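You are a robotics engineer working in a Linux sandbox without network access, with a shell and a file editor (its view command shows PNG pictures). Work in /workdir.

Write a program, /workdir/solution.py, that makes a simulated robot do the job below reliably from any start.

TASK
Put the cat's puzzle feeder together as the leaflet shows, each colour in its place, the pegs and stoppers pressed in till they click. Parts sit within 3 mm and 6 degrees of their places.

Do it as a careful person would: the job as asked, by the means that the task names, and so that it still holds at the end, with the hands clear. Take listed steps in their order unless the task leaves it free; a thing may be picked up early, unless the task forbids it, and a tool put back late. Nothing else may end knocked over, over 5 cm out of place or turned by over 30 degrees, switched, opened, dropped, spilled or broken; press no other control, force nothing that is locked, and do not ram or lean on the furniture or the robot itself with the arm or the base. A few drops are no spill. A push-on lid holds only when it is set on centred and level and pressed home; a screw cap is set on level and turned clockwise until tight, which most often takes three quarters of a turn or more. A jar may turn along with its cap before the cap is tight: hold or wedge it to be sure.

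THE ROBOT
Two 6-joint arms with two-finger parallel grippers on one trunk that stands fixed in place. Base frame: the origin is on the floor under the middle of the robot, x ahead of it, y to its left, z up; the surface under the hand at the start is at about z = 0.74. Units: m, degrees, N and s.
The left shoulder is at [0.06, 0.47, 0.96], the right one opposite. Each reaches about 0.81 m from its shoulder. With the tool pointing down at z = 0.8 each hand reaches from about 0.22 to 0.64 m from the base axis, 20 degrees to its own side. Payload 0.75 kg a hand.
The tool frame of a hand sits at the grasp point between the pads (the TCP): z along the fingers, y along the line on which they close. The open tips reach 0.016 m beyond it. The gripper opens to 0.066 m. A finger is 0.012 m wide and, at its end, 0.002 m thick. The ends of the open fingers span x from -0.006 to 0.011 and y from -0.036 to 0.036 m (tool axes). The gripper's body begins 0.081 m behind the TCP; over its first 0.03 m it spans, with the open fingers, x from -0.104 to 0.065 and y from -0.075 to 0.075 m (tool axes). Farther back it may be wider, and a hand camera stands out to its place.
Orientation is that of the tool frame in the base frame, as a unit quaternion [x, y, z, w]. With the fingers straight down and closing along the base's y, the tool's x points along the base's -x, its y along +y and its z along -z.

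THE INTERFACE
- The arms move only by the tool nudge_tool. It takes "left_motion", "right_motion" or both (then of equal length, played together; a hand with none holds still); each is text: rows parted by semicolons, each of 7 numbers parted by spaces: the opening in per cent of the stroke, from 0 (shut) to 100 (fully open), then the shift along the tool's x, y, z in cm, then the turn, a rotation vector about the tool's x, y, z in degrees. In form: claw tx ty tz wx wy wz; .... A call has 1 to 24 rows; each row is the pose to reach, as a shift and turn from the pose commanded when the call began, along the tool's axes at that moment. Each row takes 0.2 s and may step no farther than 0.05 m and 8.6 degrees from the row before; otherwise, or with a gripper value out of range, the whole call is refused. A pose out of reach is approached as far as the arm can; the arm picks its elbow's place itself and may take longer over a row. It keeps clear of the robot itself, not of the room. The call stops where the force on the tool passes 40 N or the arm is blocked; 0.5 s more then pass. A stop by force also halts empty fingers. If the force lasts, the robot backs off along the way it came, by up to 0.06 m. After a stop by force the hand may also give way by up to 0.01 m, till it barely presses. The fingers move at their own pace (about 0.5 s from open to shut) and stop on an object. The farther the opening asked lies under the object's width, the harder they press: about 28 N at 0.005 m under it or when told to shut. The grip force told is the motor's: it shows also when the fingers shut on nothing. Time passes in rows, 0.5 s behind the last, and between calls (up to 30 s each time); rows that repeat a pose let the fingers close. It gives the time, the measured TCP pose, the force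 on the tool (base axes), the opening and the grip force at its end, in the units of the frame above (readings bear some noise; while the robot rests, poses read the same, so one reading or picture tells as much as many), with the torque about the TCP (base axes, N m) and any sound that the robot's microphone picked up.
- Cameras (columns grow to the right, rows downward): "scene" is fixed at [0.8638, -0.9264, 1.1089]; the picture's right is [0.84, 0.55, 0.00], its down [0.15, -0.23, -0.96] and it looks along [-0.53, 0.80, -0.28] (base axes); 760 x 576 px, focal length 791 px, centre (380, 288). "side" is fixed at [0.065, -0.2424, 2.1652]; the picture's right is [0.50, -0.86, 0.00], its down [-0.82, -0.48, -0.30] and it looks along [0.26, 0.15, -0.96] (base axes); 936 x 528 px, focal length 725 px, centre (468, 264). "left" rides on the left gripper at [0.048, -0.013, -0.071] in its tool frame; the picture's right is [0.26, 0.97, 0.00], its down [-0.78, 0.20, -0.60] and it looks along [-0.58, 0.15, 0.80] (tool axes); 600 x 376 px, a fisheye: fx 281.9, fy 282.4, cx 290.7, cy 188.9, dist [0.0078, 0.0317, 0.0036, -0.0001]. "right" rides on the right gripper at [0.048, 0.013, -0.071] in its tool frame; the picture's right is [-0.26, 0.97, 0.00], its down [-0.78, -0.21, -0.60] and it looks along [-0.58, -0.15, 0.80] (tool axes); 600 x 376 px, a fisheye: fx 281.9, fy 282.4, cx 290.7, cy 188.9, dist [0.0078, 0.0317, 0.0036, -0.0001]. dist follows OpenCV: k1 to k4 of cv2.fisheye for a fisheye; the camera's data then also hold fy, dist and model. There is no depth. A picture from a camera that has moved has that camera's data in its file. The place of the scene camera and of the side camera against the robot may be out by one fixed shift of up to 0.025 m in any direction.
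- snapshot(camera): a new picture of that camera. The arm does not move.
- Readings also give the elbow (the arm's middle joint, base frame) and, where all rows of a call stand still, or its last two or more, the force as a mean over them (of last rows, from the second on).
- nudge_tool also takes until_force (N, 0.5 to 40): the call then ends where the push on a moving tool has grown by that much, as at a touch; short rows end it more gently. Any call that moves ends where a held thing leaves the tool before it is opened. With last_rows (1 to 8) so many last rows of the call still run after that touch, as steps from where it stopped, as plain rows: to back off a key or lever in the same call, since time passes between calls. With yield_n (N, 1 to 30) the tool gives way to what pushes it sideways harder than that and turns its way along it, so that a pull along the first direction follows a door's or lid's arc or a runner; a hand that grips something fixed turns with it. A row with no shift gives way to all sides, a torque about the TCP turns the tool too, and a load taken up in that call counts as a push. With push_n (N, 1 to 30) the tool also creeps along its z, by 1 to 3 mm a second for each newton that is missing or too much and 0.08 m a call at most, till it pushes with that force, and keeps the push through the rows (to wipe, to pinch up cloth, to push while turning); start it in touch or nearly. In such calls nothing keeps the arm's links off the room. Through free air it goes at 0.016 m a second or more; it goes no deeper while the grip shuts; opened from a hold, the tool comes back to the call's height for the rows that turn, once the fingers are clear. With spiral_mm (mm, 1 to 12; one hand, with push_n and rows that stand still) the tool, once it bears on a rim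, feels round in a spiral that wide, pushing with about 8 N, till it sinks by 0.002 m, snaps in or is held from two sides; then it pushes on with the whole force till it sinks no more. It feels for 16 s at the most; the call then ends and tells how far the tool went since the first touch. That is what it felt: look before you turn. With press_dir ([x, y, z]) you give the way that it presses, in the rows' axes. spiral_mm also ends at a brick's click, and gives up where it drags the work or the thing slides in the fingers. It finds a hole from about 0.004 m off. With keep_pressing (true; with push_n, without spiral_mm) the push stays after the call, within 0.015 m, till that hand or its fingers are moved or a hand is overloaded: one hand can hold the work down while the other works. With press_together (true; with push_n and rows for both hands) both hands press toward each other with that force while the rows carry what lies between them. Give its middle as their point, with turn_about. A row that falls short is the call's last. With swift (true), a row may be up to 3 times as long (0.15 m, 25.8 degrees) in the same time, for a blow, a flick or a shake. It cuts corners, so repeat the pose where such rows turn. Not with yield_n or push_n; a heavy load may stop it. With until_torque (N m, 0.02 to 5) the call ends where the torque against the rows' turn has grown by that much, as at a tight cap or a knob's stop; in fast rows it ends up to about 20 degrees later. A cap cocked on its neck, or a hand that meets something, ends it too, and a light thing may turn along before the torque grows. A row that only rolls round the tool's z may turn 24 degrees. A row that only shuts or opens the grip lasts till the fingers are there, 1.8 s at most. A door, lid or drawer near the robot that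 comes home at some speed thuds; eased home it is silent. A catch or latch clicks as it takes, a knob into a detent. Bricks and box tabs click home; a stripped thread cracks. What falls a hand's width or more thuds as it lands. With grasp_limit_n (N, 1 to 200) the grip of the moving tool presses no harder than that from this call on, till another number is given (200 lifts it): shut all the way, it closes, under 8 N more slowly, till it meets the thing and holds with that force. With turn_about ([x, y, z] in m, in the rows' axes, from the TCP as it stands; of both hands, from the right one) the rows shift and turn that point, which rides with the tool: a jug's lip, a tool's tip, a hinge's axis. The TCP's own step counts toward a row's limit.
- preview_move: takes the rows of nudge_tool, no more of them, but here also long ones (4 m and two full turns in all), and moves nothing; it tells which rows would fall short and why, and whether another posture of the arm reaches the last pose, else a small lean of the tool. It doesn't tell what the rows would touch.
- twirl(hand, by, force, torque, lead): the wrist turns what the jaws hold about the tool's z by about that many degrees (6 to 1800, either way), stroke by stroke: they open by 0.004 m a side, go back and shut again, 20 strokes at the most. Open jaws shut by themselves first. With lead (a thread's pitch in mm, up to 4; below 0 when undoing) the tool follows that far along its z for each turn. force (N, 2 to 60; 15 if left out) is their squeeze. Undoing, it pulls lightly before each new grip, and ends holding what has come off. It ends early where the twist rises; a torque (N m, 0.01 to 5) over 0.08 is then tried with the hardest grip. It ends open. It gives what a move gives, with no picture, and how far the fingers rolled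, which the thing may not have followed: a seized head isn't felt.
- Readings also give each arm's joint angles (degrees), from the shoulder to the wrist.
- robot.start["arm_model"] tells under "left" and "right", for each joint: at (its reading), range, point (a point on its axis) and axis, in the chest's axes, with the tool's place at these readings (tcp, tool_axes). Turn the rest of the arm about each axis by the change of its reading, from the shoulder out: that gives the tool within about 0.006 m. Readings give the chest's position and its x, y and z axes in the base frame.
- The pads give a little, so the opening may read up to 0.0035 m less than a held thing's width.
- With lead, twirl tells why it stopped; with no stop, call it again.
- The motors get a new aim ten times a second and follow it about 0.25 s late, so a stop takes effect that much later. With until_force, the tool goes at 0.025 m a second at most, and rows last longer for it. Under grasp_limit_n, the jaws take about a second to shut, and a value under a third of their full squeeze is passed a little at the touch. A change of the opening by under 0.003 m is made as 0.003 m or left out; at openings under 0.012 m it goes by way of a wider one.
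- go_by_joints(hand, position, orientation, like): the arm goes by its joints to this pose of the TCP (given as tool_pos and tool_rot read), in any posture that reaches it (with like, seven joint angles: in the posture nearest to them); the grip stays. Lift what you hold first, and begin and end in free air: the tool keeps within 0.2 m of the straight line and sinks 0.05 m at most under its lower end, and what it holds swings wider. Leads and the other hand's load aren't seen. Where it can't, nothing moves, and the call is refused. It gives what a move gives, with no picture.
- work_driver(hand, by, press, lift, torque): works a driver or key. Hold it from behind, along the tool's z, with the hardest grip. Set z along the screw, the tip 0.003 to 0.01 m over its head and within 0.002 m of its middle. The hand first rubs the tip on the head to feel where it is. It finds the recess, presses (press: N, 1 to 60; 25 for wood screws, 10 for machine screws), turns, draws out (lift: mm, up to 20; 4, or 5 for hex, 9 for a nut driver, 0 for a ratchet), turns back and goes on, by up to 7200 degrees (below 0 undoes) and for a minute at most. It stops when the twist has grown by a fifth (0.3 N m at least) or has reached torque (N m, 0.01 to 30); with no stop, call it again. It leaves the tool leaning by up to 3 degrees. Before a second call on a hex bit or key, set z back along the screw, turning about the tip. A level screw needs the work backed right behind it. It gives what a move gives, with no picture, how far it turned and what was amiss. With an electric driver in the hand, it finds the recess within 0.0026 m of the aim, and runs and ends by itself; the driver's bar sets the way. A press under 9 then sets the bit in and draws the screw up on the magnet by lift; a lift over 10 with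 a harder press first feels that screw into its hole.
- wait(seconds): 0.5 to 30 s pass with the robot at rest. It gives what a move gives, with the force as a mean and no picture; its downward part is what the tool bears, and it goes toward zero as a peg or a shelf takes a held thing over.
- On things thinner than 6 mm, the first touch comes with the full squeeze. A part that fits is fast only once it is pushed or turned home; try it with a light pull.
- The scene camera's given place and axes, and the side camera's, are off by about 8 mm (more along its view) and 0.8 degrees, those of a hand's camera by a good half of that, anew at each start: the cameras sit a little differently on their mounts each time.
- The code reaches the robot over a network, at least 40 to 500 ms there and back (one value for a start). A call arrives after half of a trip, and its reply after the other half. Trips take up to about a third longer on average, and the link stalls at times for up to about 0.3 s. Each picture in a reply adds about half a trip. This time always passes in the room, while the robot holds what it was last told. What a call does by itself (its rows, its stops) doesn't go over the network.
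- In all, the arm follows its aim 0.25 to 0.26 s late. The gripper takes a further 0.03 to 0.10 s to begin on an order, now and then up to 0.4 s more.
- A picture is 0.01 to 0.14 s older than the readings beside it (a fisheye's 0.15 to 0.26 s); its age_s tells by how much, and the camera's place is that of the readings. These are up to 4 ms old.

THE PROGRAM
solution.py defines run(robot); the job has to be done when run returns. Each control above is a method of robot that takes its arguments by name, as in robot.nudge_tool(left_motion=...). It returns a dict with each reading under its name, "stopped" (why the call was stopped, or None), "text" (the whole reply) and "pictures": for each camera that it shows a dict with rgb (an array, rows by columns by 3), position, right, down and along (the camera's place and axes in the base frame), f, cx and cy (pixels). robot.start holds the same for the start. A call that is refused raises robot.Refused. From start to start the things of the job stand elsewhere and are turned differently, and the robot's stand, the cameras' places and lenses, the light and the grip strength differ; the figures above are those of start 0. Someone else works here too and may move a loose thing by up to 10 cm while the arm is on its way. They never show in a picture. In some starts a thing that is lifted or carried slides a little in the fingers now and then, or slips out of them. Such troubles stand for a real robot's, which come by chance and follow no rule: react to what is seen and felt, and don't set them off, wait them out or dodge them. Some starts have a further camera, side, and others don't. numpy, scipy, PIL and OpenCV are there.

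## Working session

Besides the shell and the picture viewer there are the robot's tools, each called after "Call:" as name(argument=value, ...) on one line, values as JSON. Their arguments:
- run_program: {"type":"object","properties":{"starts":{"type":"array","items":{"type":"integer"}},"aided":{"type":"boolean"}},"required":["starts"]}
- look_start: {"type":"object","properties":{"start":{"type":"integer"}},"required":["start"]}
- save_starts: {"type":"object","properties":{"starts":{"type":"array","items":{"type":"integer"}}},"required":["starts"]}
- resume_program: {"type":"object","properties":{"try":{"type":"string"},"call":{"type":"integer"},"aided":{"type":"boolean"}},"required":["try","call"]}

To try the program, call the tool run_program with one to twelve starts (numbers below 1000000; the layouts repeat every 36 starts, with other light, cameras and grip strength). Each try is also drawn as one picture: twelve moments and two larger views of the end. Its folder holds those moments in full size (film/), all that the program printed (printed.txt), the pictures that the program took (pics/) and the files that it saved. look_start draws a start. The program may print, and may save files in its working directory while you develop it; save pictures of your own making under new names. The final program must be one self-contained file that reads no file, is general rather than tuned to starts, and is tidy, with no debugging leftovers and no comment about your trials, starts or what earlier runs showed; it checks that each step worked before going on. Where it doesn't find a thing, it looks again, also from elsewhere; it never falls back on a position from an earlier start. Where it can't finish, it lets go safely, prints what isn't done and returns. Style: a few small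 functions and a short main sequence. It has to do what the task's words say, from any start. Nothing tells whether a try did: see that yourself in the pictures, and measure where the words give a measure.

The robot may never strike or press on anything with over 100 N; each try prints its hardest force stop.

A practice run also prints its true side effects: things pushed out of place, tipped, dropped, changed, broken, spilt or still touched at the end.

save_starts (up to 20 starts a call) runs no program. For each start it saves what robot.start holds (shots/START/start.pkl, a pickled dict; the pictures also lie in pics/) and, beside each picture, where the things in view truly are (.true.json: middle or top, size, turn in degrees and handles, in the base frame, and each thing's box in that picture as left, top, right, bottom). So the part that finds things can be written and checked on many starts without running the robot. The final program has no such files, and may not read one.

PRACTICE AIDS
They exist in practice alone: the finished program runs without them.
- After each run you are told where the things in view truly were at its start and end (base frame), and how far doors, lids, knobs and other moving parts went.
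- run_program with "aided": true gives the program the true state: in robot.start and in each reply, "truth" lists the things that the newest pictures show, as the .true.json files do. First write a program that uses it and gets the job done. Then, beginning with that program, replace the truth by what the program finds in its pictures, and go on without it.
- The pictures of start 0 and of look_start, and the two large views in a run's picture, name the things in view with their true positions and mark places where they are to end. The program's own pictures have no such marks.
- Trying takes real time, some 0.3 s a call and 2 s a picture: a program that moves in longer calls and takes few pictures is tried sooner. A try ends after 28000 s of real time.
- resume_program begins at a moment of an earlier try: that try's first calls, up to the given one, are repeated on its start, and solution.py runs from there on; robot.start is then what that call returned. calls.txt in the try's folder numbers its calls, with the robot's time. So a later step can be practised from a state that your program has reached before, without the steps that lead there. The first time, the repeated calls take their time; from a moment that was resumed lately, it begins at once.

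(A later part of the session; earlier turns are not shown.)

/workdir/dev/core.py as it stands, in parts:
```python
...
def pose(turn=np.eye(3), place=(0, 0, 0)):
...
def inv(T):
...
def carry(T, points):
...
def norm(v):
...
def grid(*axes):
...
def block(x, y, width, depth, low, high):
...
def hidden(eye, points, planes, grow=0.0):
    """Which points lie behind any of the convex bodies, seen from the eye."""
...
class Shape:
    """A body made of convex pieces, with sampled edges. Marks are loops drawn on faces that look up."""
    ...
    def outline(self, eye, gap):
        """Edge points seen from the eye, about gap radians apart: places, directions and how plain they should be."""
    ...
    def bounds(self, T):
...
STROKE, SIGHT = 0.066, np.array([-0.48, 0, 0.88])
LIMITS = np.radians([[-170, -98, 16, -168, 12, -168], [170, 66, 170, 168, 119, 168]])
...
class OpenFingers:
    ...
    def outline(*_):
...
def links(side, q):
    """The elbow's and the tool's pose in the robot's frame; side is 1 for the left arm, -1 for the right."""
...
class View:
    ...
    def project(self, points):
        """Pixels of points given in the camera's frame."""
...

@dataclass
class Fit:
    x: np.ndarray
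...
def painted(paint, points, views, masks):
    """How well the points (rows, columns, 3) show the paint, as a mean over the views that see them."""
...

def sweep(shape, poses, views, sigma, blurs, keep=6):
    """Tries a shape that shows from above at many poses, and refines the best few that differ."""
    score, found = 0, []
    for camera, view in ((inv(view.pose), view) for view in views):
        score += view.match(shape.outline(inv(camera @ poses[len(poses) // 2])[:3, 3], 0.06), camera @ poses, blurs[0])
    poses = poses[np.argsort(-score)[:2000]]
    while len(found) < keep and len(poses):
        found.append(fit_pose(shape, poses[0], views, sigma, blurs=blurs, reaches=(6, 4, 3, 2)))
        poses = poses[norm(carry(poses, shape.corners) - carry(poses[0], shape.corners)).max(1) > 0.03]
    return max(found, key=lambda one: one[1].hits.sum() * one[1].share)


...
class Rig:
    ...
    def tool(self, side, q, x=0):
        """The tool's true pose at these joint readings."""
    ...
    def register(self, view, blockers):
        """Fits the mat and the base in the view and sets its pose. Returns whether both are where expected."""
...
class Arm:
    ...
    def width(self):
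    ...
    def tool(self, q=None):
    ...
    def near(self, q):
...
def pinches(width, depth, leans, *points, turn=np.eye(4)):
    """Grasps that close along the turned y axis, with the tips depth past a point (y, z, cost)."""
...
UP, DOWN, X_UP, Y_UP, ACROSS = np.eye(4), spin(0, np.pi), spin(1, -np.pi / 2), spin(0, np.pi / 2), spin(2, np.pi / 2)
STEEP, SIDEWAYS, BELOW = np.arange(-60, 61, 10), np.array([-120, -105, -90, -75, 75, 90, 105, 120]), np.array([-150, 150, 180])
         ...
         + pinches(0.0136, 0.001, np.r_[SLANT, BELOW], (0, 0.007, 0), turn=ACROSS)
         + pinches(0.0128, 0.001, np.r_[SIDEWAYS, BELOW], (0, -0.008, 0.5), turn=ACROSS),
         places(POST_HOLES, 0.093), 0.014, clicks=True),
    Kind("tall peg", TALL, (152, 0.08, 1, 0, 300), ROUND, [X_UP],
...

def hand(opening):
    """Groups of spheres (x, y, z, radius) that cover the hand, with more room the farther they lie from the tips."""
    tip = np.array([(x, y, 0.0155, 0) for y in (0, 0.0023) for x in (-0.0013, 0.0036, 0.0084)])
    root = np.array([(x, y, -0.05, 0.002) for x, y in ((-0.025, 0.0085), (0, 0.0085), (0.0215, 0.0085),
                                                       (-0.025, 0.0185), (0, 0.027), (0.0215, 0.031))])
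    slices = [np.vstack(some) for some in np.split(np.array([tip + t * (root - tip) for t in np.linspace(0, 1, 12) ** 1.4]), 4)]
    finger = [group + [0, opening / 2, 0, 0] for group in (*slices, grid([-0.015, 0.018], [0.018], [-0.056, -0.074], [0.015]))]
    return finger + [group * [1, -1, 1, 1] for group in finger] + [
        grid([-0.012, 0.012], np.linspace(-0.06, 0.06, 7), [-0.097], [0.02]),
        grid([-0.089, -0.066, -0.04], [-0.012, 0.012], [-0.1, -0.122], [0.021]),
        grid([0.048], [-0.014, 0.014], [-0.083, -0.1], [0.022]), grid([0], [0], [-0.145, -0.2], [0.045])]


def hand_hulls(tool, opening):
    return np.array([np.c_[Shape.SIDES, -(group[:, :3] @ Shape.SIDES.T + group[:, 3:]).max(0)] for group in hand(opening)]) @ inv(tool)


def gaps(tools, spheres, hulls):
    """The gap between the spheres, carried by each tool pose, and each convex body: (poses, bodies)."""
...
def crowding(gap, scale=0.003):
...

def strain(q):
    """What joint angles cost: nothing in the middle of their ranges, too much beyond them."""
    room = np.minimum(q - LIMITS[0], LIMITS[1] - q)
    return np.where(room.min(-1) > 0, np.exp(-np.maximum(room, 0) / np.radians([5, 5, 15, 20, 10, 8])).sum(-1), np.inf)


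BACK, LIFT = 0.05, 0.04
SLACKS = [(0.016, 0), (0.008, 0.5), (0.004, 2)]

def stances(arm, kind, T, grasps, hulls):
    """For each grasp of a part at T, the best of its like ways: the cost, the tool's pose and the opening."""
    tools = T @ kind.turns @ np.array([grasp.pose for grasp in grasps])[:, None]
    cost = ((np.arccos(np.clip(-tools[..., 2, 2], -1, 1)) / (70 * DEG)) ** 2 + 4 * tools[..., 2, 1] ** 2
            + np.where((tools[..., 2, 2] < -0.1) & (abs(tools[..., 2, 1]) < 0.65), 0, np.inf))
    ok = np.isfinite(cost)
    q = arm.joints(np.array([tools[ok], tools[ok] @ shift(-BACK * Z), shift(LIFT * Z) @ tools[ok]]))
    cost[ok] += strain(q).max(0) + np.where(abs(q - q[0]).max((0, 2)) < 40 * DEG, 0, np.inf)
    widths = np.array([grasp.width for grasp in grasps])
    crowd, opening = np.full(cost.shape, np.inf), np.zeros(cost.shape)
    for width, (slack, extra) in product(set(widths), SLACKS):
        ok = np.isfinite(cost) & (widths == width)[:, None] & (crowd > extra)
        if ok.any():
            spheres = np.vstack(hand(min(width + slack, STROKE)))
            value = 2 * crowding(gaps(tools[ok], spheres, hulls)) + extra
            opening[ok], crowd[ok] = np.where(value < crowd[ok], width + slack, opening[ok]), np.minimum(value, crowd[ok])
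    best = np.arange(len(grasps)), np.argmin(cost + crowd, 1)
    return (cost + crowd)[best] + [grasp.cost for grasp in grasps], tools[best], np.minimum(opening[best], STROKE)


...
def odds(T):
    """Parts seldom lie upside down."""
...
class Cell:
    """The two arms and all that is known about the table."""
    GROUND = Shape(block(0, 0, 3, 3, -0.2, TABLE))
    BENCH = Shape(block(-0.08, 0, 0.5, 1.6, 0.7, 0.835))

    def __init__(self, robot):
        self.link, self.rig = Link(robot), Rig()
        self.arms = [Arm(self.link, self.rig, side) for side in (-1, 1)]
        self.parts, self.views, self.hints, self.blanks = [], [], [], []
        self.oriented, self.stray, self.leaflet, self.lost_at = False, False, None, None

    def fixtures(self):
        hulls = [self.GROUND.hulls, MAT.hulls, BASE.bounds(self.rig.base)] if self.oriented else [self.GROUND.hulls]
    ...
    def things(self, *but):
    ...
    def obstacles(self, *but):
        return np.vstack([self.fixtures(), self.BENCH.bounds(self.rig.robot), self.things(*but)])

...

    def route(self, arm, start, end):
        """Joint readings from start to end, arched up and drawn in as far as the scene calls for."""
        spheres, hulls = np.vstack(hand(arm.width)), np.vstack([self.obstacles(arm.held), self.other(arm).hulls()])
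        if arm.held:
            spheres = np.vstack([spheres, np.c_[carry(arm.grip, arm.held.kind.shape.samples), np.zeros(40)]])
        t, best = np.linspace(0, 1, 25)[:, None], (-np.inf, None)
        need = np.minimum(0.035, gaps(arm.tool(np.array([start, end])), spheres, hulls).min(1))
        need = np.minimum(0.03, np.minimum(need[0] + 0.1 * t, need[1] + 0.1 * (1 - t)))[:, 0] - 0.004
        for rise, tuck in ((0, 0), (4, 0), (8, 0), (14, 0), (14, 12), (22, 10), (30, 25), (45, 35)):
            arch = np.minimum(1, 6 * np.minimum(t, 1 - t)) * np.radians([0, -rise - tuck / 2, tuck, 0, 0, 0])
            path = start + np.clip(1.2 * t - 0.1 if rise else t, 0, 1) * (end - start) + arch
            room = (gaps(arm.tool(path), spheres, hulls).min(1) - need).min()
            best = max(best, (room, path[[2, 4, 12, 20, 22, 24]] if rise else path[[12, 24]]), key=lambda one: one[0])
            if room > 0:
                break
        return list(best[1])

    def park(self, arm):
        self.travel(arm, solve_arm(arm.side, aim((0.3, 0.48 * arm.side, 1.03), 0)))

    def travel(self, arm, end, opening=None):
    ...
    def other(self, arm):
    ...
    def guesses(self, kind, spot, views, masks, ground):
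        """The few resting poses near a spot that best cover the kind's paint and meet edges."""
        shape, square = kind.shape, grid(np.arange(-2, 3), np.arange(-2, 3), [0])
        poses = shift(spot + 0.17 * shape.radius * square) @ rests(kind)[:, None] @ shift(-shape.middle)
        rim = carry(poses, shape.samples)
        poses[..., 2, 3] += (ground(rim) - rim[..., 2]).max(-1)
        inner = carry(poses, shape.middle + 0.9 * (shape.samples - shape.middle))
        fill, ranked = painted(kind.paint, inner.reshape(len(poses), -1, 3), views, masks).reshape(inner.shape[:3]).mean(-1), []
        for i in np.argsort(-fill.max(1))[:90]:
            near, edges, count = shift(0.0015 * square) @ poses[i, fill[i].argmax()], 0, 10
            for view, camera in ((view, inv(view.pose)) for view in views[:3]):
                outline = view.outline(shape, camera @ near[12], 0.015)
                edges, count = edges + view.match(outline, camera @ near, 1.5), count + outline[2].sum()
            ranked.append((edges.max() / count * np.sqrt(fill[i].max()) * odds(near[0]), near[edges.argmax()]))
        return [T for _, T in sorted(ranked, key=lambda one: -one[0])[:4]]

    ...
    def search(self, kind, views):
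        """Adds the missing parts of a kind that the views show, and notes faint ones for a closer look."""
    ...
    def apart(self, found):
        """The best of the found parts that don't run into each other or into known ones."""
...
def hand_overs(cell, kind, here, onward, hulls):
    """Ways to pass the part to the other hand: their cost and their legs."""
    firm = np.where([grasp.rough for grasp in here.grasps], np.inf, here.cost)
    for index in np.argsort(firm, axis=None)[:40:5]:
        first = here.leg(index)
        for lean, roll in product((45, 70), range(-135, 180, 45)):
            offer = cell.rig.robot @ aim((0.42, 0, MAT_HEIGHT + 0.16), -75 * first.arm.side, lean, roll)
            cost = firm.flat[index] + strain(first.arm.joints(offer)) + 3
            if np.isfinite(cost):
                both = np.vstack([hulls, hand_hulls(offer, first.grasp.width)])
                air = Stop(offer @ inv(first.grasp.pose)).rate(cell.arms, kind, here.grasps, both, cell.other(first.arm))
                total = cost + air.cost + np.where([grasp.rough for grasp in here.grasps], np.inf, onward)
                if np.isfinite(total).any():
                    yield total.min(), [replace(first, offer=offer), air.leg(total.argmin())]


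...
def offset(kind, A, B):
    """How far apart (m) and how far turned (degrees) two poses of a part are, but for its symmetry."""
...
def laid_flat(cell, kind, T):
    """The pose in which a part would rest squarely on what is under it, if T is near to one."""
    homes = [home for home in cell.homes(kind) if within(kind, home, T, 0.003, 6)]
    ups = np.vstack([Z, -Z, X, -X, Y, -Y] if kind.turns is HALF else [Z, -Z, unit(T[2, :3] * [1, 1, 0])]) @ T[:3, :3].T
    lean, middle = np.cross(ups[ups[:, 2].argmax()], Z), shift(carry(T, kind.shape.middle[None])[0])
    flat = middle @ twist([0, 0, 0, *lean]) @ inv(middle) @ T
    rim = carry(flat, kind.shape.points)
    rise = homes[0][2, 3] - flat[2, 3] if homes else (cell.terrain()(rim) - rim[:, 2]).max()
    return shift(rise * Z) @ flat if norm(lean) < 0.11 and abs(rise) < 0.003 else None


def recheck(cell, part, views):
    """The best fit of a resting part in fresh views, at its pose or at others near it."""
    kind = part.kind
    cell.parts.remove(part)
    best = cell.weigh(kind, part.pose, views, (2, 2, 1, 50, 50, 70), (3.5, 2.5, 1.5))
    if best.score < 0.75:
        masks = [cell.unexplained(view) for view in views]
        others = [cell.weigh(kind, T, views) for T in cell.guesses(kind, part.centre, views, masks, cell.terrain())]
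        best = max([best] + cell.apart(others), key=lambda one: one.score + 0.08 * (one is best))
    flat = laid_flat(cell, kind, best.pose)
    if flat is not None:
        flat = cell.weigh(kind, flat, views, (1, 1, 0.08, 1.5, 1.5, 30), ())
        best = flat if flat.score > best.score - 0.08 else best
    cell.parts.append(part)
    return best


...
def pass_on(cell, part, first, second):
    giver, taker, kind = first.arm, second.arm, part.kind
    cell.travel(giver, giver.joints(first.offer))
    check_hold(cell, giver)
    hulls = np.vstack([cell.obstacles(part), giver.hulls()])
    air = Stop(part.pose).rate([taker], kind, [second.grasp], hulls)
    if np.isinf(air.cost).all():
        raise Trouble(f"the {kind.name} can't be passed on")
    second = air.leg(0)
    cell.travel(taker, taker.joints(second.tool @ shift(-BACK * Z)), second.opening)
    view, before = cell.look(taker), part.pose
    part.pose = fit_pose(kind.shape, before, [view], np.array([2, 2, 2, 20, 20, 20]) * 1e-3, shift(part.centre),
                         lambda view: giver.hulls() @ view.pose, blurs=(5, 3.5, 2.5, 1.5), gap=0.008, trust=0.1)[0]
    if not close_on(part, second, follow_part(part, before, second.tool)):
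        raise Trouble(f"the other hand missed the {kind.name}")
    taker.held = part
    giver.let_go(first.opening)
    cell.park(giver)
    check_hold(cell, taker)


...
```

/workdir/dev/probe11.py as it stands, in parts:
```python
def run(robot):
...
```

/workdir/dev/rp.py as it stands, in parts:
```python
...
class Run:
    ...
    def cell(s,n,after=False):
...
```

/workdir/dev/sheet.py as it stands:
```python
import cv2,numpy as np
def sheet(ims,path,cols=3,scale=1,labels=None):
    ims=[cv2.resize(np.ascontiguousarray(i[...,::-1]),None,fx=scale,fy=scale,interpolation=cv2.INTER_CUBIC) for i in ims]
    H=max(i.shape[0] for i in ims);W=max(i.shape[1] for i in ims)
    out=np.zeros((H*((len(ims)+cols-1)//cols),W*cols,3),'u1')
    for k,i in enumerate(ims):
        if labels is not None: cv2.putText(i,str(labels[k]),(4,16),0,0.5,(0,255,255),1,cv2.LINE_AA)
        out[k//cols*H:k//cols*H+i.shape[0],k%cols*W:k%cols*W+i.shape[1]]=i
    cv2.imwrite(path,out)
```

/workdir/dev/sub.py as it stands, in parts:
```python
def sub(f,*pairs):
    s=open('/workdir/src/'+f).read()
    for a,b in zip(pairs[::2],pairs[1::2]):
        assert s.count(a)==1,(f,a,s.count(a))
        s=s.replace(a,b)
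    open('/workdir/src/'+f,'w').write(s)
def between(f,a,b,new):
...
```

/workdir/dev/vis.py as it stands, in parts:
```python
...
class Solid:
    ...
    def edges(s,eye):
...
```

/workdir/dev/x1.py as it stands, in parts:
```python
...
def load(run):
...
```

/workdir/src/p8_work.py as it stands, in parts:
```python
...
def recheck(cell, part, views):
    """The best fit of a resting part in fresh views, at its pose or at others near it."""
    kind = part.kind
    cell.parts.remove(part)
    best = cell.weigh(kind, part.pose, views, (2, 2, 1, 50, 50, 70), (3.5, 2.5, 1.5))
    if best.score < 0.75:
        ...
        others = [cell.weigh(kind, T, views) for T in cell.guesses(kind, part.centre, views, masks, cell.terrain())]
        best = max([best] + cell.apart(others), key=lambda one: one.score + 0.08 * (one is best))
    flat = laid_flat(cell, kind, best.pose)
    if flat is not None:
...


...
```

```bash
cd /workdir/dev; python ins.py '.*peg' '016*' | cut -c1-200
```

```text
216@214 tall G w18 c0.0 l-47: -3.3 -7.8 ! -12.1 -12.4
216@261 tall G w18 c0.0 l-50: -4.0 -8.3 ! -12.8 -13.1
216@310 tall G w18 c0.0 l-45: -3.2 -8.7 ! -13.5 -13.7
216@338 shor G w18 c0.0 l50: -3.5 -8.3 ! -12.6 -12.8
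216@372 shor G w18 c0.0 l-45: -1.8 / -3.0 / -3.0 / -1.1 S -7.6 ! -12.0 -12.1
216@443 shor G w18 c0.0 l-44: -3.0 / -3.8 -8.7 ! -12.7 -13.0
217@289 tall G w18 c0.0 l-51: -4.7 -9.1 ! -14.2 -14.1
217@337 tall G w18 c0.0 l-55: -1.9 / -0.3 / -0.8 / -1.0 S -6.8(3) -7.0(3) -7.2(3) -8.2(3) ! -11.9 -11.7
217@397 tall G w18 c0.0 l-60: -0.5 / -1.2 / -0.5 / S -5.5(5) -5.7(5) -5.8(5) -5.9(5) / -0.6 / -2.3 S -8.5(3) -8.3(3) -8.5(3) ! -12.2 -11.9
217@473 shor G w18 c0.0 l-44: -3.4 -7.6 ! -12.6 -12.4
217@513 shor G w18 c0.0 l-10: -3.5 -8.1 ! -12.5 -12.5
217@561 shor G w18 c0.0 l50: -1.8 / -2.5 / -1.8 / -2.1 S -8.1 -8.4 -8.6 -9.1 -9.5 -6.7 -9.2 ! -13.3 -13.1
219@266 tall G w18 c0.0 l-46: -2.4 / -2.5 / -2.6 / -2.3 S -7.8 -9.8 ! -13.4 -13.2
219@338 tall G w18 c0.0 l-45: -4.3 -9.5 -11.5 ! -15.4 -15.4
219@405 tall G w18 c0.0 l-44: -3.6 -7.8 ! -13.1 -13.1
219@431 shor G w18 c0.0 l60: -1.0 S -7.0 -7.2 -7.3 -7.4 -7.8 -8.2 -6.7 -8.3 -9.1 ! -13.2 -13.1
219@515 shor G w18 c0.0 l-41: -4.7 -5.6 -10.4 -11.0 ! -14.6 -14.5
219@567 shor G w18 c0.0 l-45: -3.4 -4.1 -9.9 -10.6 ! -14.7 -14.7
224@190 tall G w18 c0.0 l50: 0.1 -1.7 / -1.7 / -1.8 / -3.0 -7.4 -8.9 ! -12.8 -13.0
224@241 tall G w18 c0.0 l57: -1.3 / -2.3 / -2.5 / -2.2 S -9.3 ! -12.8 -12.9
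224@291 tall G w18 c0.0 l55: -1.5 / -2.9 / -2.1 / -3.1 -7.2(3) -8.4(3) ! -12.5 -12.7
224@361 shor G w18 c0.0 l-45: -5.4 -5.9 -11.4 -12.0 ! -16.5 -16.8
224@406 shor G w18 c0.0 l-40: -1.3 / -1.8 / -2.9 / 0.1 S -6.4 -7.1 -7.7 -8.6 ! -12.4 -12.2
224@485 shor G w18 c0.0 l-48: -4.7 -6.7 -10.5 -10.8 ! -15.2 -15.4
232@229 tall G w18 c0.0 l-60: -4.6 -5.1 -9.6 -10.1 ! -14.0 -14.2
232@280 tall G w18 c0.0 l-50: -3.8 -8.7 -10.2 ! -13.6 -13.7
232@330 tall G w18 c0.0 l-50: -3.8 -8.7 ! -13.2 -13.3
232@357 shor G w18 c0.0 l-50: -4.3 -5.6 -9.9 -10.6 ! -13.8 -14.0
232@389 shor G w18 c0.0 l60: -3.4 -7.8 -8.7 ! -12.3 -12.5
232@443 shor G w18 c0.0 l-50: -4.9 -10.1 -11.5 ! -15.0 -15.2
244@377 tall G w18 c0.0 l-45: -4.4 -9.6 ! -14.5 -14.4
244@424 tall G w18 c0.0 l-45: -3.1 -3.3 -10.5 -11.1 ! -14.6 -14.5
244@455 tall G w18 c0.0 l-55: T
```

```bash
cd /workdir/dev; cat > a2.py <<'E'
from tools import *
import pickle
P,Q,side,bad,g=pickle.load(open('body.pkl','rb'))
BULK=np.vstack(hand(STROKE)[-4:])
def body_gap(q,R=.1,H=1.0):
    x, y, z = np.moveaxis(carry(links(1, q)[1], BULK[:, :3]), -1, 0)
    return (np.minimum(np.maximum(x - 0.17, z - 0.835), np.maximum(np.hypot(x - 0.06, y - 0.47) - R, z - H)) - BULK[:, 3]).min(-1)
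for R,H in ((.08,1),(.1,1),(.1,.92),(.11,.92),(.1,.9)):
    g=body_gap(Q,R,H)*1e3; print(R,H,'bad',np.percentile(g[bad>0],[0,5,25,50,75,95,100]).round(),'ok',np.percentile(g[bad==0],[0,1,5,25]).round())
print(body_gap(np.radians([[74.3,37.4,92.6,-43.5,88.4,-35.7],[66.2,9.6,142.6,-98.8,44.9,-19.4],[61.6,21.8,140.5,-107.7,44.6,-19.7]]))*1e3)
E
export OMP_NUM_THREADS=1; python a2.py
```

```text
0.08 1 bad [-26. -18. -11.  -6.  -3.   2.  20.] ok [-29.  -7.   4.  26.]
0.1 1 bad [-29. -18. -13.  -7.  -3.   1.   8.] ok [-34. -13.   3.  25.]
0.1 0.92 bad [-26. -18. -12.  -7.  -3.   1.   8.] ok [-30.  -6.   5.  26.]
0.11 0.92 bad [-26. -18. -13.  -8.  -3.   0.   3.] ok [-40.  -9.   4.  25.]
0.1 0.9 bad [-26. -18. -12.  -7.  -3.   1.   8.] ok [-29.  -6.   5.  26.]
[-2.4  -2.09 -2.08]
```

```bash
cd /workdir/dev; cat > crop.py <<'E'
"crop.py cols RUN:n ... : zoomed crops around the magenta overlay of the hook's pictures"
import sys,glob,cv2,numpy as np
from sheet import sheet
cols=int(sys.argv[1]); ims=[]; lab=[]
for a in sys.argv[2:]:
    if ':' in a: run,a=a.split(':')
    F=sorted(glob.glob(glob.glob(f'/workdir/runs/{run}')[0]+'/v/*.jpg')); f=[f for f in F if int(f.split('/')[-1][:4])>=int(a)][0]
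    im=cv2.imread(f)[...,::-1].astype(int); m=(im[...,0]-im[...,1]>90)&(im[...,2]-im[...,1]>90)&(abs(im[...,0]-im[...,2])<25); ys,xs=np.nonzero(m)
    cx,cy=(int(np.median(xs)),int(np.median(ys))) if len(xs) else (600,300); r=max(70,int(np.percentile(np.hypot(xs-cx,ys-cy),90)*1.7)) if len(xs) else 250
    c=cv2.getRectSubPix((255*(im/255)**.6).astype(np.uint8),(2*r,2*r),(cx,cy)); ims.append(cv2.resize(c,(260,260),interpolation=cv2.INTER_CUBIC)); lab.append(run[-3:]+' '+f.split('/')[-1][:-4])
sheet(ims,'/workdir/pics/a.png',cols,labels=lab)
E
python crop.py 5 016_start217:148 150 154 156 163 174 177 207 211 221 016_start221:134 152 219 248 251 345 543 016_start240:214 217 227
```

```text
(no output)
```

View /workdir/pics/a.png

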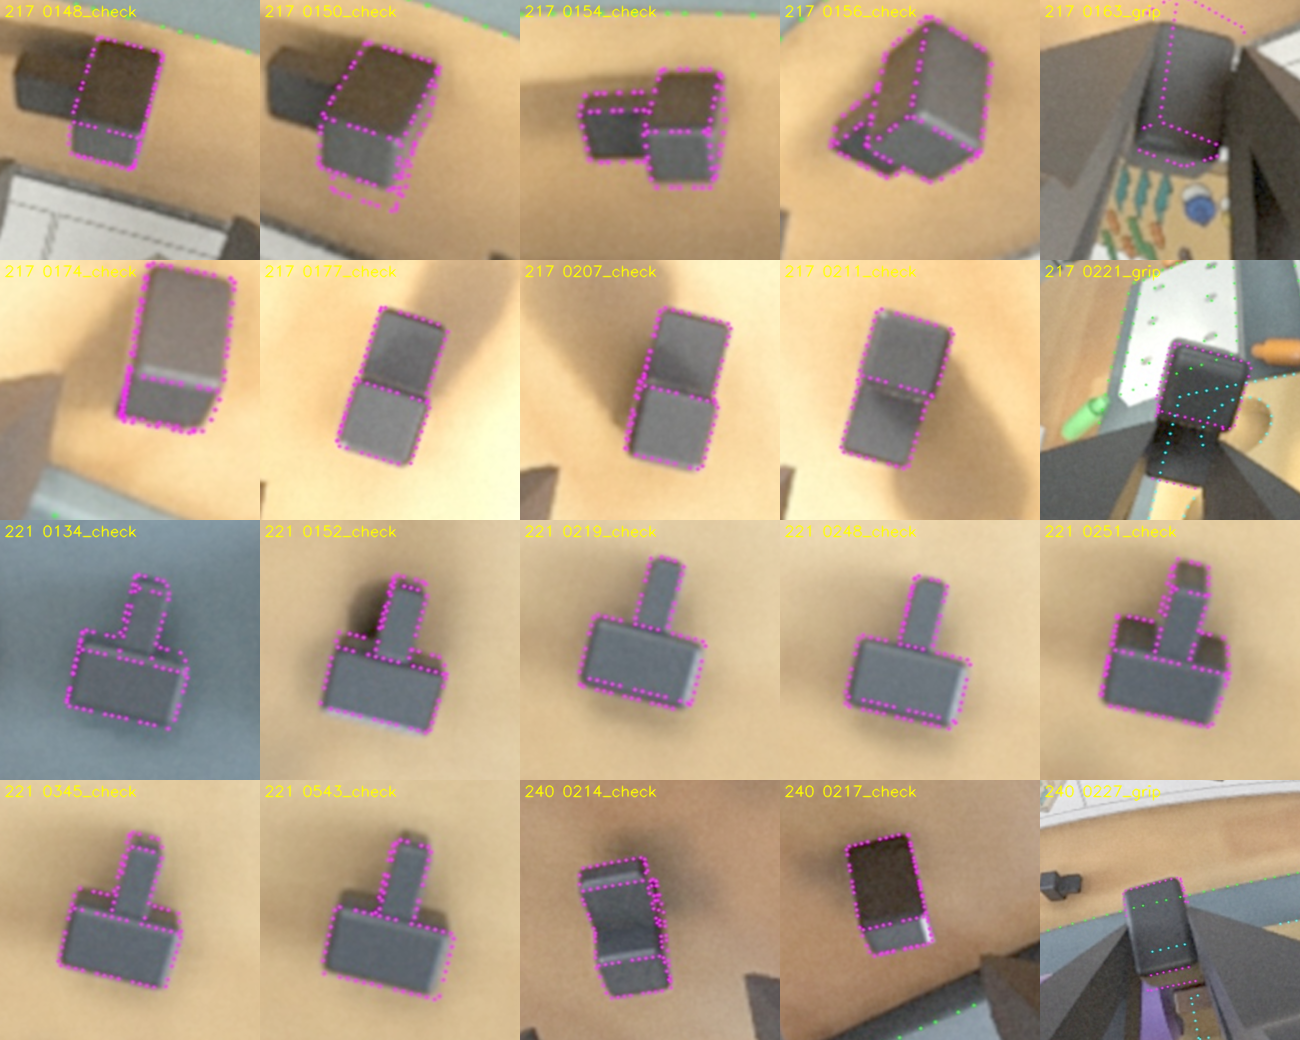

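```bash
cd /workdir; rm -rf dev/src016; cp -r src dev/src016; cp dev/core.py dev/core016.py; cat dev/sub.py; python - <<'E'
import sys; sys.path.insert(0,'/workdir/dev')
from sub import sub, between
P5,P6,P7,P8,P4,P3=['/workdir/src/'+f for f in ('p5_plan.py','p6_cell.py','p7_route.py','p8_work.py','p4_arm.py','p3_vision.py')]
# body model
between(P5,'def hand(opening):','def hand_hulls','''BULK = [grid([-0.012, 0.012], np.linspace(-0.06, 0.06, 7), [-0.097], [0.02]), grid([-0.089, -0.066, -0.04], [-0.012, 0.012], [-0.1, -0.122], [0.021]),
        grid([0.048], [-0.014, 0.014], [-0.083, -0.1], [0.022]), grid([0], [0], [-0.145, -0.2], [0.045])]
BACK, LIFT = 0.05, 0.04


def hand(opening):
    """Groups of spheres (x, y, z, radius) that cover the hand, tips first, with more room the farther they lie from the tips."""
    tip = np.array([(x, y, 0.0155, 0) for y in (0, 0.0023) for x in (-0.0013, 0.0036, 0.0084)])
    root = np.array([(x, y, -0.05, 0.002) for x, y in ((-0.025, 0.0085), (0, 0.0085), (0.0215, 0.0085),
                                                       (-0.025, 0.0185), (0, 0.027), (0.0215, 0.031))])
    slices = [np.vstack(some) for some in np.split(np.array([tip + t * (root - tip) for t in np.linspace(0, 1, 12) ** 1.4]), 4)]
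    finger = [group + [0, opening / 2, 0, 0] for group in (*slices, grid([-0.015, 0.018], [0.018], [-0.056, -0.074], [0.015]))]
    return [group * [1, side, 1, 1] for group in finger for side in (1, -1)] + BULK


def swept(width, opening):
    """Spheres for the hand as it comes in with that opening and shuts to that width."""
    return np.vstack(hand(opening) + hand(width)[:4] + [group - [0, 0, BACK, 0.004] for group in BULK])


''')
between(P5,'def strain(q):','SLACKS =','''def body_gap(q):
    """The gap between the back of a hand and the robot's bench or that arm's foot."""
    spheres = np.vstack(BULK)
    x, y, z = np.moveaxis(carry(links(1, q)[1], spheres[:, :3]), -1, 0)
    return (np.minimum(np.maximum(x - 0.17, z - 0.835), np.maximum(np.hypot(x - 0.06, y - 0.47) - 0.1, z - 0.92)) - spheres[:, 3]).min(-1)


def strain(q):
    """What joint angles cost: nothing in the middle of their ranges, too much beyond them or at the robot's body."""
    room = np.minimum(q - LIMITS[0], LIMITS[1] - q) / np.radians([5, 5, 15, 20, 10, 8])
    room = np.concatenate([room, (body_gap(q)[..., None] - 0.008) / 0.02], -1)
    return np.where(room.min(-1) > 0, np.exp(-np.maximum(room, 0)).sum(-1), np.inf)


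''')
sub(P5,'''            spheres = np.vstack(hand(min(width + slack, STROKE)))
            value = 2 * crowding(gaps(tools[ok], spheres, hulls)) + extra''','''            value = 2 * crowding(gaps(tools[ok], swept(width, min(width + slack, STROKE)), hulls)) + extra''')
sub(P5,'''         + pinches(0.0128, 0.001, np.r_[SIDEWAYS, BELOW], (0, -0.008, 0.5), turn=ACROSS),''',
'''         + pinches(0.0128, 0.001, np.r_[SIDEWAYS, BELOW], (0, -0.008, 0.5), turn=ACROSS)
         + pinches(0.026, 0.001, np.arange(-90, 90, 10), (0, -0.001, 0.8), turn=Y_UP),''')
sub(P6,'''    BENCH = Shape(block(-0.08, 0, 0.5, 1.6, 0.7, 0.835))
''','','''np.vstack([self.fixtures(), self.BENCH.bounds(self.rig.robot), self.things(*but)])''','''np.vstack([self.fixtures(), self.things(*but)])''')
between(P6,'    def route(self','    def park','''    def route(self, arm, start, end):
        """Joint readings from start to end, arched up and drawn in as far as the scene calls for."""
        def gap(q):
            return np.minimum(gaps(arm.tool(q), spheres, hulls).min(1), body_gap(q) + 0.01)

        spheres, hulls = np.vstack(hand(arm.width)), np.vstack([self.obstacles(arm.held), self.other(arm).hulls()])
        if arm.held:
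            spheres = np.vstack([spheres, np.c_[carry(arm.grip, arm.held.kind.shape.samples), np.zeros(40)]])
        t, best = np.linspace(0, 1, 25)[:, None], (-np.inf, None)
        need = np.minimum(0.03, np.minimum(gap(start[None]) + 0.1 * t, gap(end[None]) + 0.1 * (1 - t)))[:, 0] - 0.004
        for rise, tuck in ((0, 0), (4, 0), (8, 0), (14, 0), (14, 12), (22, 10), (30, 25), (45, 35)):
            arch = np.minimum(1, 6 * np.minimum(t, 1 - t)) * np.radians([0, -rise - tuck / 2, tuck, 0, 0, 0])
            path = start + np.clip(1.2 * t - 0.1 if rise else t, 0, 1) * (end - start) + arch
            room = (gap(path) - need).min()
            best = max(best, (room, path[[2, 4, 12, 20, 22, 24]] if rise else path[[12, 24]]), key=lambda one: one[0])
            if room > 0:
                break
        return list(best[1])

''')
# hand-over margins
sub(P7,'both = np.vstack([hulls, hand_hulls(offer, first.grasp.width)])','both = np.vstack([hulls, hand_hulls(offer, first.grasp.width) - BERTH])',
 '''@dataclass
class Leg:''','''BERTH = np.array([0, 0, 0, 0.0025])


@dataclass
class Leg:''')
sub(P8,'hulls = np.vstack([cell.obstacles(part), giver.hulls()])','hulls = np.vstack([cell.obstacles(part), giver.hulls() - BERTH / 2])')
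# spill
sub(P3,'''def sweep(shape''','''def spill(paint, shape, T, views):
    """How much paint shows just round the shape's silhouette, as a share of that silhouette."""
    square, shares = grid(*[np.linspace(-1.5, 1.5, 21)] * 2) * shape.radius, []
    for view in views:
        eye, points = view.pose[:3, 3], carry(T, shape.middle[None]) + square @ view.pose[:3, :2].T
        covered = hidden(eye, 2 * points - eye, shape.bounds(T), 0.0008)
        shares.append(painted(paint, points[None], [view], [view.clear])[0] @ ~covered / (covered.sum() + 1))
    return np.mean(shares)


def sweep(shape''')
sub(P6,'''            ranked.append((edges.max() / count * np.sqrt(fill[i].max()) * odds(near[0]), near[edges.argmax()]))''',
'''            T = near[edges.argmax()]
            ranked.append((edges.max() / count * np.sqrt(fill[i].max()) * odds(T) / (1 + spill(kind.paint, shape, T, views[:2])), T))''')
sub(P8,'''key=lambda one: one.score + 0.08 * (one is best))''','''
                   key=lambda one: (one.score + 0.08 * (one is best)) / (1 + spill(kind.paint, kind.shape, one.pose, views)))''','cell.apart(others), \n','cell.apart(others),\n',
 'if norm(lean) < 0.11 and abs(rise) < 0.003','if norm(lean) < 0.4 and abs(rise) < 0.004')
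E
sh dev/mk.sh; cd dev; cat > a3.py <<'E'
"replays the rechecks of stoppers, old against new"
from rp import *
import core016
from sheet import sheet
ims=[];lab=[]
def crop(v,shape,T):
    im=cv2.resize((255*(v.rgb/255)**.6).astype(np.uint8),None,fx=4,fy=4,interpolation=cv2.INTER_CUBIC); C=inv(v.pose)@T
    U=(v.project(carry(C,v.outline(shape,C,.012)[0]))+.5)*4-.5
    for u in U: cv2.circle(im,tuple(int(x) for x in u),2,(255,0,255),-1)
    return cv2.getRectSubPix(im,(200,200),tuple(map(float,(v.project(carry(C,shape.middle[None]))[0]+.5)*4)))
for name in sys.argv[2:]:
    R=Run(name); L=open(R.dir+'/trace.txt').read().split('\n')
    for k,l in enumerate(L):
        if l[5:].startswith('plan '+sys.argv[1]):
            n0=int(l[:4]); at=np.array(re.search(r'\[(.*?)\]',l).group(1).split(),float)/1e3
            nxt=[x for x in L[k:k+5] if 'recheck' in x]
            if not nxt: continue
            n=int(nxt[0][:4]); c=R.cell(n0); p=min(c.parts,key=lambda p:norm(p.centre-at)); v=R.view(c,n); c.rig.register(v,c.things())
            b=recheck(c,p,[v]); o=offset(p.kind,p.pose,b.pose); old=re.findall(r'[\d.]+',nxt[0][5:])
            if abs(o[1]-float(old[2]))>7 or b.score<.5:
                print(name[-3:],n,'old',old,'new %.2f %.1f %.0f'%(b.score,o[0]*1e3,o[1]),b.pose[2,:3].round(1)); ims.append(crop(v,p.kind.shape,b.pose)); lab.append('%s %d'%(name[-3:],n))
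sheet(ims,'/workdir/pics/a.png',6,labels=lab)
E
export OMP_NUM_THREADS=1; time python a3.py stopper 016_start{216,217,219,221,224,232,240,244}
```

```text
def sub(f,*pairs):
    s=open('/workdir/src/'+f).read()
    for a,b in zip(pairs[::2],pairs[1::2]):
        assert s.count(a)==1,(f,a,s.count(a))
        s=s.replace(a,b)
    open('/workdir/src/'+f,'w').write(s)
def between(f,a,b,new):
    s=open('/workdir/src/'+f).read(); i=s.index(a); j=s.index(b,i) if b else len(s)
    open('/workdir/src/'+f,'w').write(s[:i]+new+s[j:])
217 150 old ['0.48', '0.5', '2.9'] new 0.43 0.8 2 [ 0.  1. -0.]
221 219 old ['0.76', '1.7', '15.'] new 0.67 0.6 5 [ 1.  -0.  -0.1]
221 543 old ['0.70', '3.', '21.'] new 0.59 0.2 0 [ 1. -0. -0.]
240 179 old ['0.00', '3.1', '2.8'] new 0.00 3.0 3 [ 0.   0.9 -0.4]Traceback (most recent call last):
  File "<stdin>", line 5, in <module>
  File "/workdir/dev/sub.py", line 8, in between
    s=open('/workdir/src/'+f).read(); i=s.index(a); j=s.index(b,i) if b else len(s)
      ~~~~^^^^^^^^^^^^^^^^^^^
FileNotFoundError: [Errno 2] No such file or directory: '/workdir/src//workdir/src/p5_plan.py'

real	0m13.113s
user	0m10.936s
sys	0m2.137s
```

View /workdir/pics/a.png

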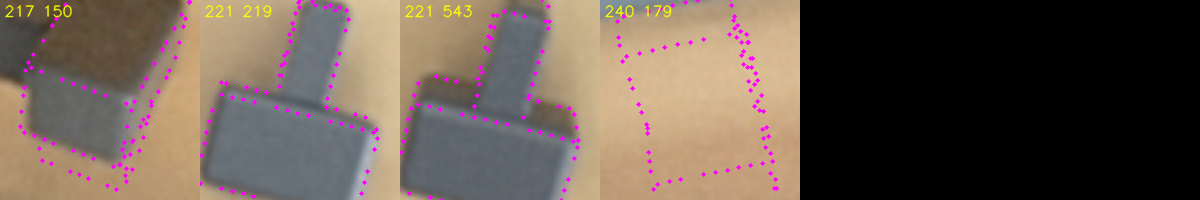

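```bash
cd /workdir; echo "P1,P2,P3,P4,P5,P6,P7,P8='p1_geometry.py p2_models.py p3_vision.py p4_arm.py p5_plan.py p6_cell.py p7_route.py p8_work.py'.split()" >> dev/sub.py; cat > dev/e.py <<'E'
from sub import *
between(P5,'def hand(opening):','def hand_hulls','''BULK = [grid([-0.012, 0.012], np.linspace(-0.06, 0.06, 7), [-0.097], [0.02]), grid([-0.089, -0.066, -0.04], [-0.012, 0.012], [-0.1, -0.122], [0.021]),
        grid([0.048], [-0.014, 0.014], [-0.083, -0.1], [0.022]), grid([0], [0], [-0.145, -0.2], [0.045])]
BACK, LIFT = 0.05, 0.04


def hand(opening):
    """Groups of spheres (x, y, z, radius) that cover the hand, tips first, with more room the farther they lie from the tips."""
    tip = np.array([(x, y, 0.0155, 0) for y in (0, 0.0023) for x in (-0.0013, 0.0036, 0.0084)])
    root = np.array([(x, y, -0.05, 0.002) for x, y in ((-0.025, 0.0085), (0, 0.0085), (0.0215, 0.0085),
                                                       (-0.025, 0.0185), (0, 0.027), (0.0215, 0.031))])
    slices = [np.vstack(some) for some in np.split(np.array([tip + t * (root - tip) for t in np.linspace(0, 1, 12) ** 1.4]), 4)]
    finger = [group + [0, opening / 2, 0, 0] for group in (*slices, grid([-0.015, 0.018], [0.018], [-0.056, -0.074], [0.015]))]
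    return [group * [1, side, 1, 1] for group in finger for side in (1, -1)] + BULK


def swept(width, opening):
    """Spheres for the hand as it comes in with that opening and shuts to that width."""
    return np.vstack(hand(opening) + hand(width)[:4] + [group - [0, 0, BACK, 0.004] for group in BULK])


''')
between(P5,'def strain(q):','SLACKS =','''def body_gap(q):
    """The gap between the back of a hand and the robot's bench or that arm's foot."""
    spheres = np.vstack(BULK)
    x, y, z = np.moveaxis(carry(links(1, q)[1], spheres[:, :3]), -1, 0)
    return (np.minimum(np.maximum(x - 0.17, z - 0.835), np.maximum(np.hypot(x - 0.06, y - 0.47) - 0.1, z - 0.92)) - spheres[:, 3]).min(-1)


def strain(q):
    """What joint angles cost: nothing in the middle of their ranges, too much beyond them or at the robot's body."""
    room = np.minimum(q - LIMITS[0], LIMITS[1] - q) / np.radians([5, 5, 15, 20, 10, 8])
    room = np.concatenate([room, (body_gap(q)[..., None] - 0.008) / 0.02], -1)
    return np.where(room.min(-1) > 0, np.exp(-np.maximum(room, 0)).sum(-1), np.inf)


''')
sub(P5,'''            spheres = np.vstack(hand(min(width + slack, STROKE)))
            value = 2 * crowding(gaps(tools[ok], spheres, hulls)) + extra''','''            value = 2 * crowding(gaps(tools[ok], swept(width, min(width + slack, STROKE)), hulls)) + extra''')
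sub(P5,'''         + pinches(0.0128, 0.001, np.r_[SIDEWAYS, BELOW], (0, -0.008, 0.5), turn=ACROSS),''',
'''         + pinches(0.0128, 0.001, np.r_[SIDEWAYS, BELOW], (0, -0.008, 0.5), turn=ACROSS)
         + pinches(0.026, 0.001, np.arange(-90, 90, 10), (0, -0.001, 0.8), turn=Y_UP),''')
sub(P6,'''    BENCH = Shape(block(-0.08, 0, 0.5, 1.6, 0.7, 0.835))
''','','''np.vstack([self.fixtures(), self.BENCH.bounds(self.rig.robot), self.things(*but)])''','''np.vstack([self.fixtures(), self.things(*but)])''')
between(P6,'    def route(self','    def park','''    def route(self, arm, start, end):
        """Joint readings from start to end, arched up and drawn in as far as the scene calls for."""
        def gap(q):
            return np.minimum(gaps(arm.tool(q), spheres, hulls).min(1), body_gap(q) + 0.01)

        spheres, hulls = np.vstack(hand(arm.width)), np.vstack([self.obstacles(arm.held), self.other(arm).hulls()])
        if arm.held:
            spheres = np.vstack([spheres, np.c_[carry(arm.grip, arm.held.kind.shape.samples), np.zeros(40)]])
        t, best = np.linspace(0, 1, 25)[:, None], (-np.inf, None)
        need = np.minimum(0.03, np.minimum(gap(start[None]) + 0.1 * t, gap(end[None]) + 0.1 * (1 - t)))[:, 0] - 0.004
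        for rise, tuck in ((0, 0), (4, 0), (8, 0), (14, 0), (14, 12), (22, 10), (30, 25), (45, 35)):
            arch = np.minimum(1, 6 * np.minimum(t, 1 - t)) * np.radians([0, -rise - tuck / 2, tuck, 0, 0, 0])
            path = start + np.clip(1.2 * t - 0.1 if rise else t, 0, 1) * (end - start) + arch
            room = (gap(path) - need).min()
            best = max(best, (room, path[[2, 4, 12, 20, 22, 24]] if rise else path[[12, 24]]), key=lambda one: one[0])
            if room > 0:
                break
        return list(best[1])

''')
sub(P7,'both = np.vstack([hulls, hand_hulls(offer, first.grasp.width)])','both = np.vstack([hulls, hand_hulls(offer, first.grasp.width) - BERTH])',
 '''@dataclass
class Leg:''','''BERTH = np.array([0, 0, 0, 0.0025])


@dataclass
class Leg:''')
sub(P8,'hulls = np.vstack([cell.obstacles(part), giver.hulls()])','hulls = np.vstack([cell.obstacles(part), giver.hulls() - BERTH / 2])')
sub(P3,'''def sweep(shape''','''def spill(paint, shape, T, views):
    """How much paint shows just round the shape's silhouette, as a share of that silhouette."""
    square, shares = grid(*[np.linspace(-1.5, 1.5, 21)] * 2) * shape.radius, []
    for view in views:
        eye, points = view.pose[:3, 3], carry(T, shape.middle[None]) + square @ view.pose[:3, :2].T
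        covered = hidden(eye, 2 * points - eye, shape.bounds(T), 0.0008)
        shares.append(painted(paint, points[None], [view], [view.clear])[0] @ ~covered / (covered.sum() + 1))
    return np.mean(shares)


def sweep(shape''')
sub(P6,'''            ranked.append((edges.max() / count * np.sqrt(fill[i].max()) * odds(near[0]), near[edges.argmax()]))''',
'''            T = near[edges.argmax()]
            ranked.append((edges.max() / count * np.sqrt(fill[i].max()) * odds(T) / (1 + spill(kind.paint, shape, T, views[:2])), T))''')
sub(P8,'''cell.apart(others), key=lambda one: one.score + 0.08 * (one is best))''','''cell.apart(others),
                   key=lambda one: (one.score + 0.08 * (one is best)) / (1 + spill(kind.paint, kind.shape, one.pose, views)))''',
 'if norm(lean) < 0.11 and abs(rise) < 0.003','if norm(lean) < 0.4 and abs(rise) < 0.004')
E
cd dev; python e.py && sh mk.sh; sed -i 's/(200,200),tuple/(260,260),tuple/' a3.py; export OMP_NUM_THREADS=1; time python a3.py stopper 016_start{216,217,219,221,224,232,240,244}
```

```text
217 150 old ['0.48', '0.5', '2.9'] new 0.51 9.5 90 [-0.  1.  0.]
221 219 old ['0.76', '1.7', '15.'] new 0.67 0.6 5 [ 1.  -0.  -0.1]
221 543 old ['0.70', '3.', '21.'] new 0.59 0.2 0 [ 1. -0. -0.]
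240 179 old ['0.00', '3.1', '2.8'] new 0.00 2.6 20 [ 0.  1. -0.]
real	0m14.374s
user	0m12.034s
sys	0m2.327s
```

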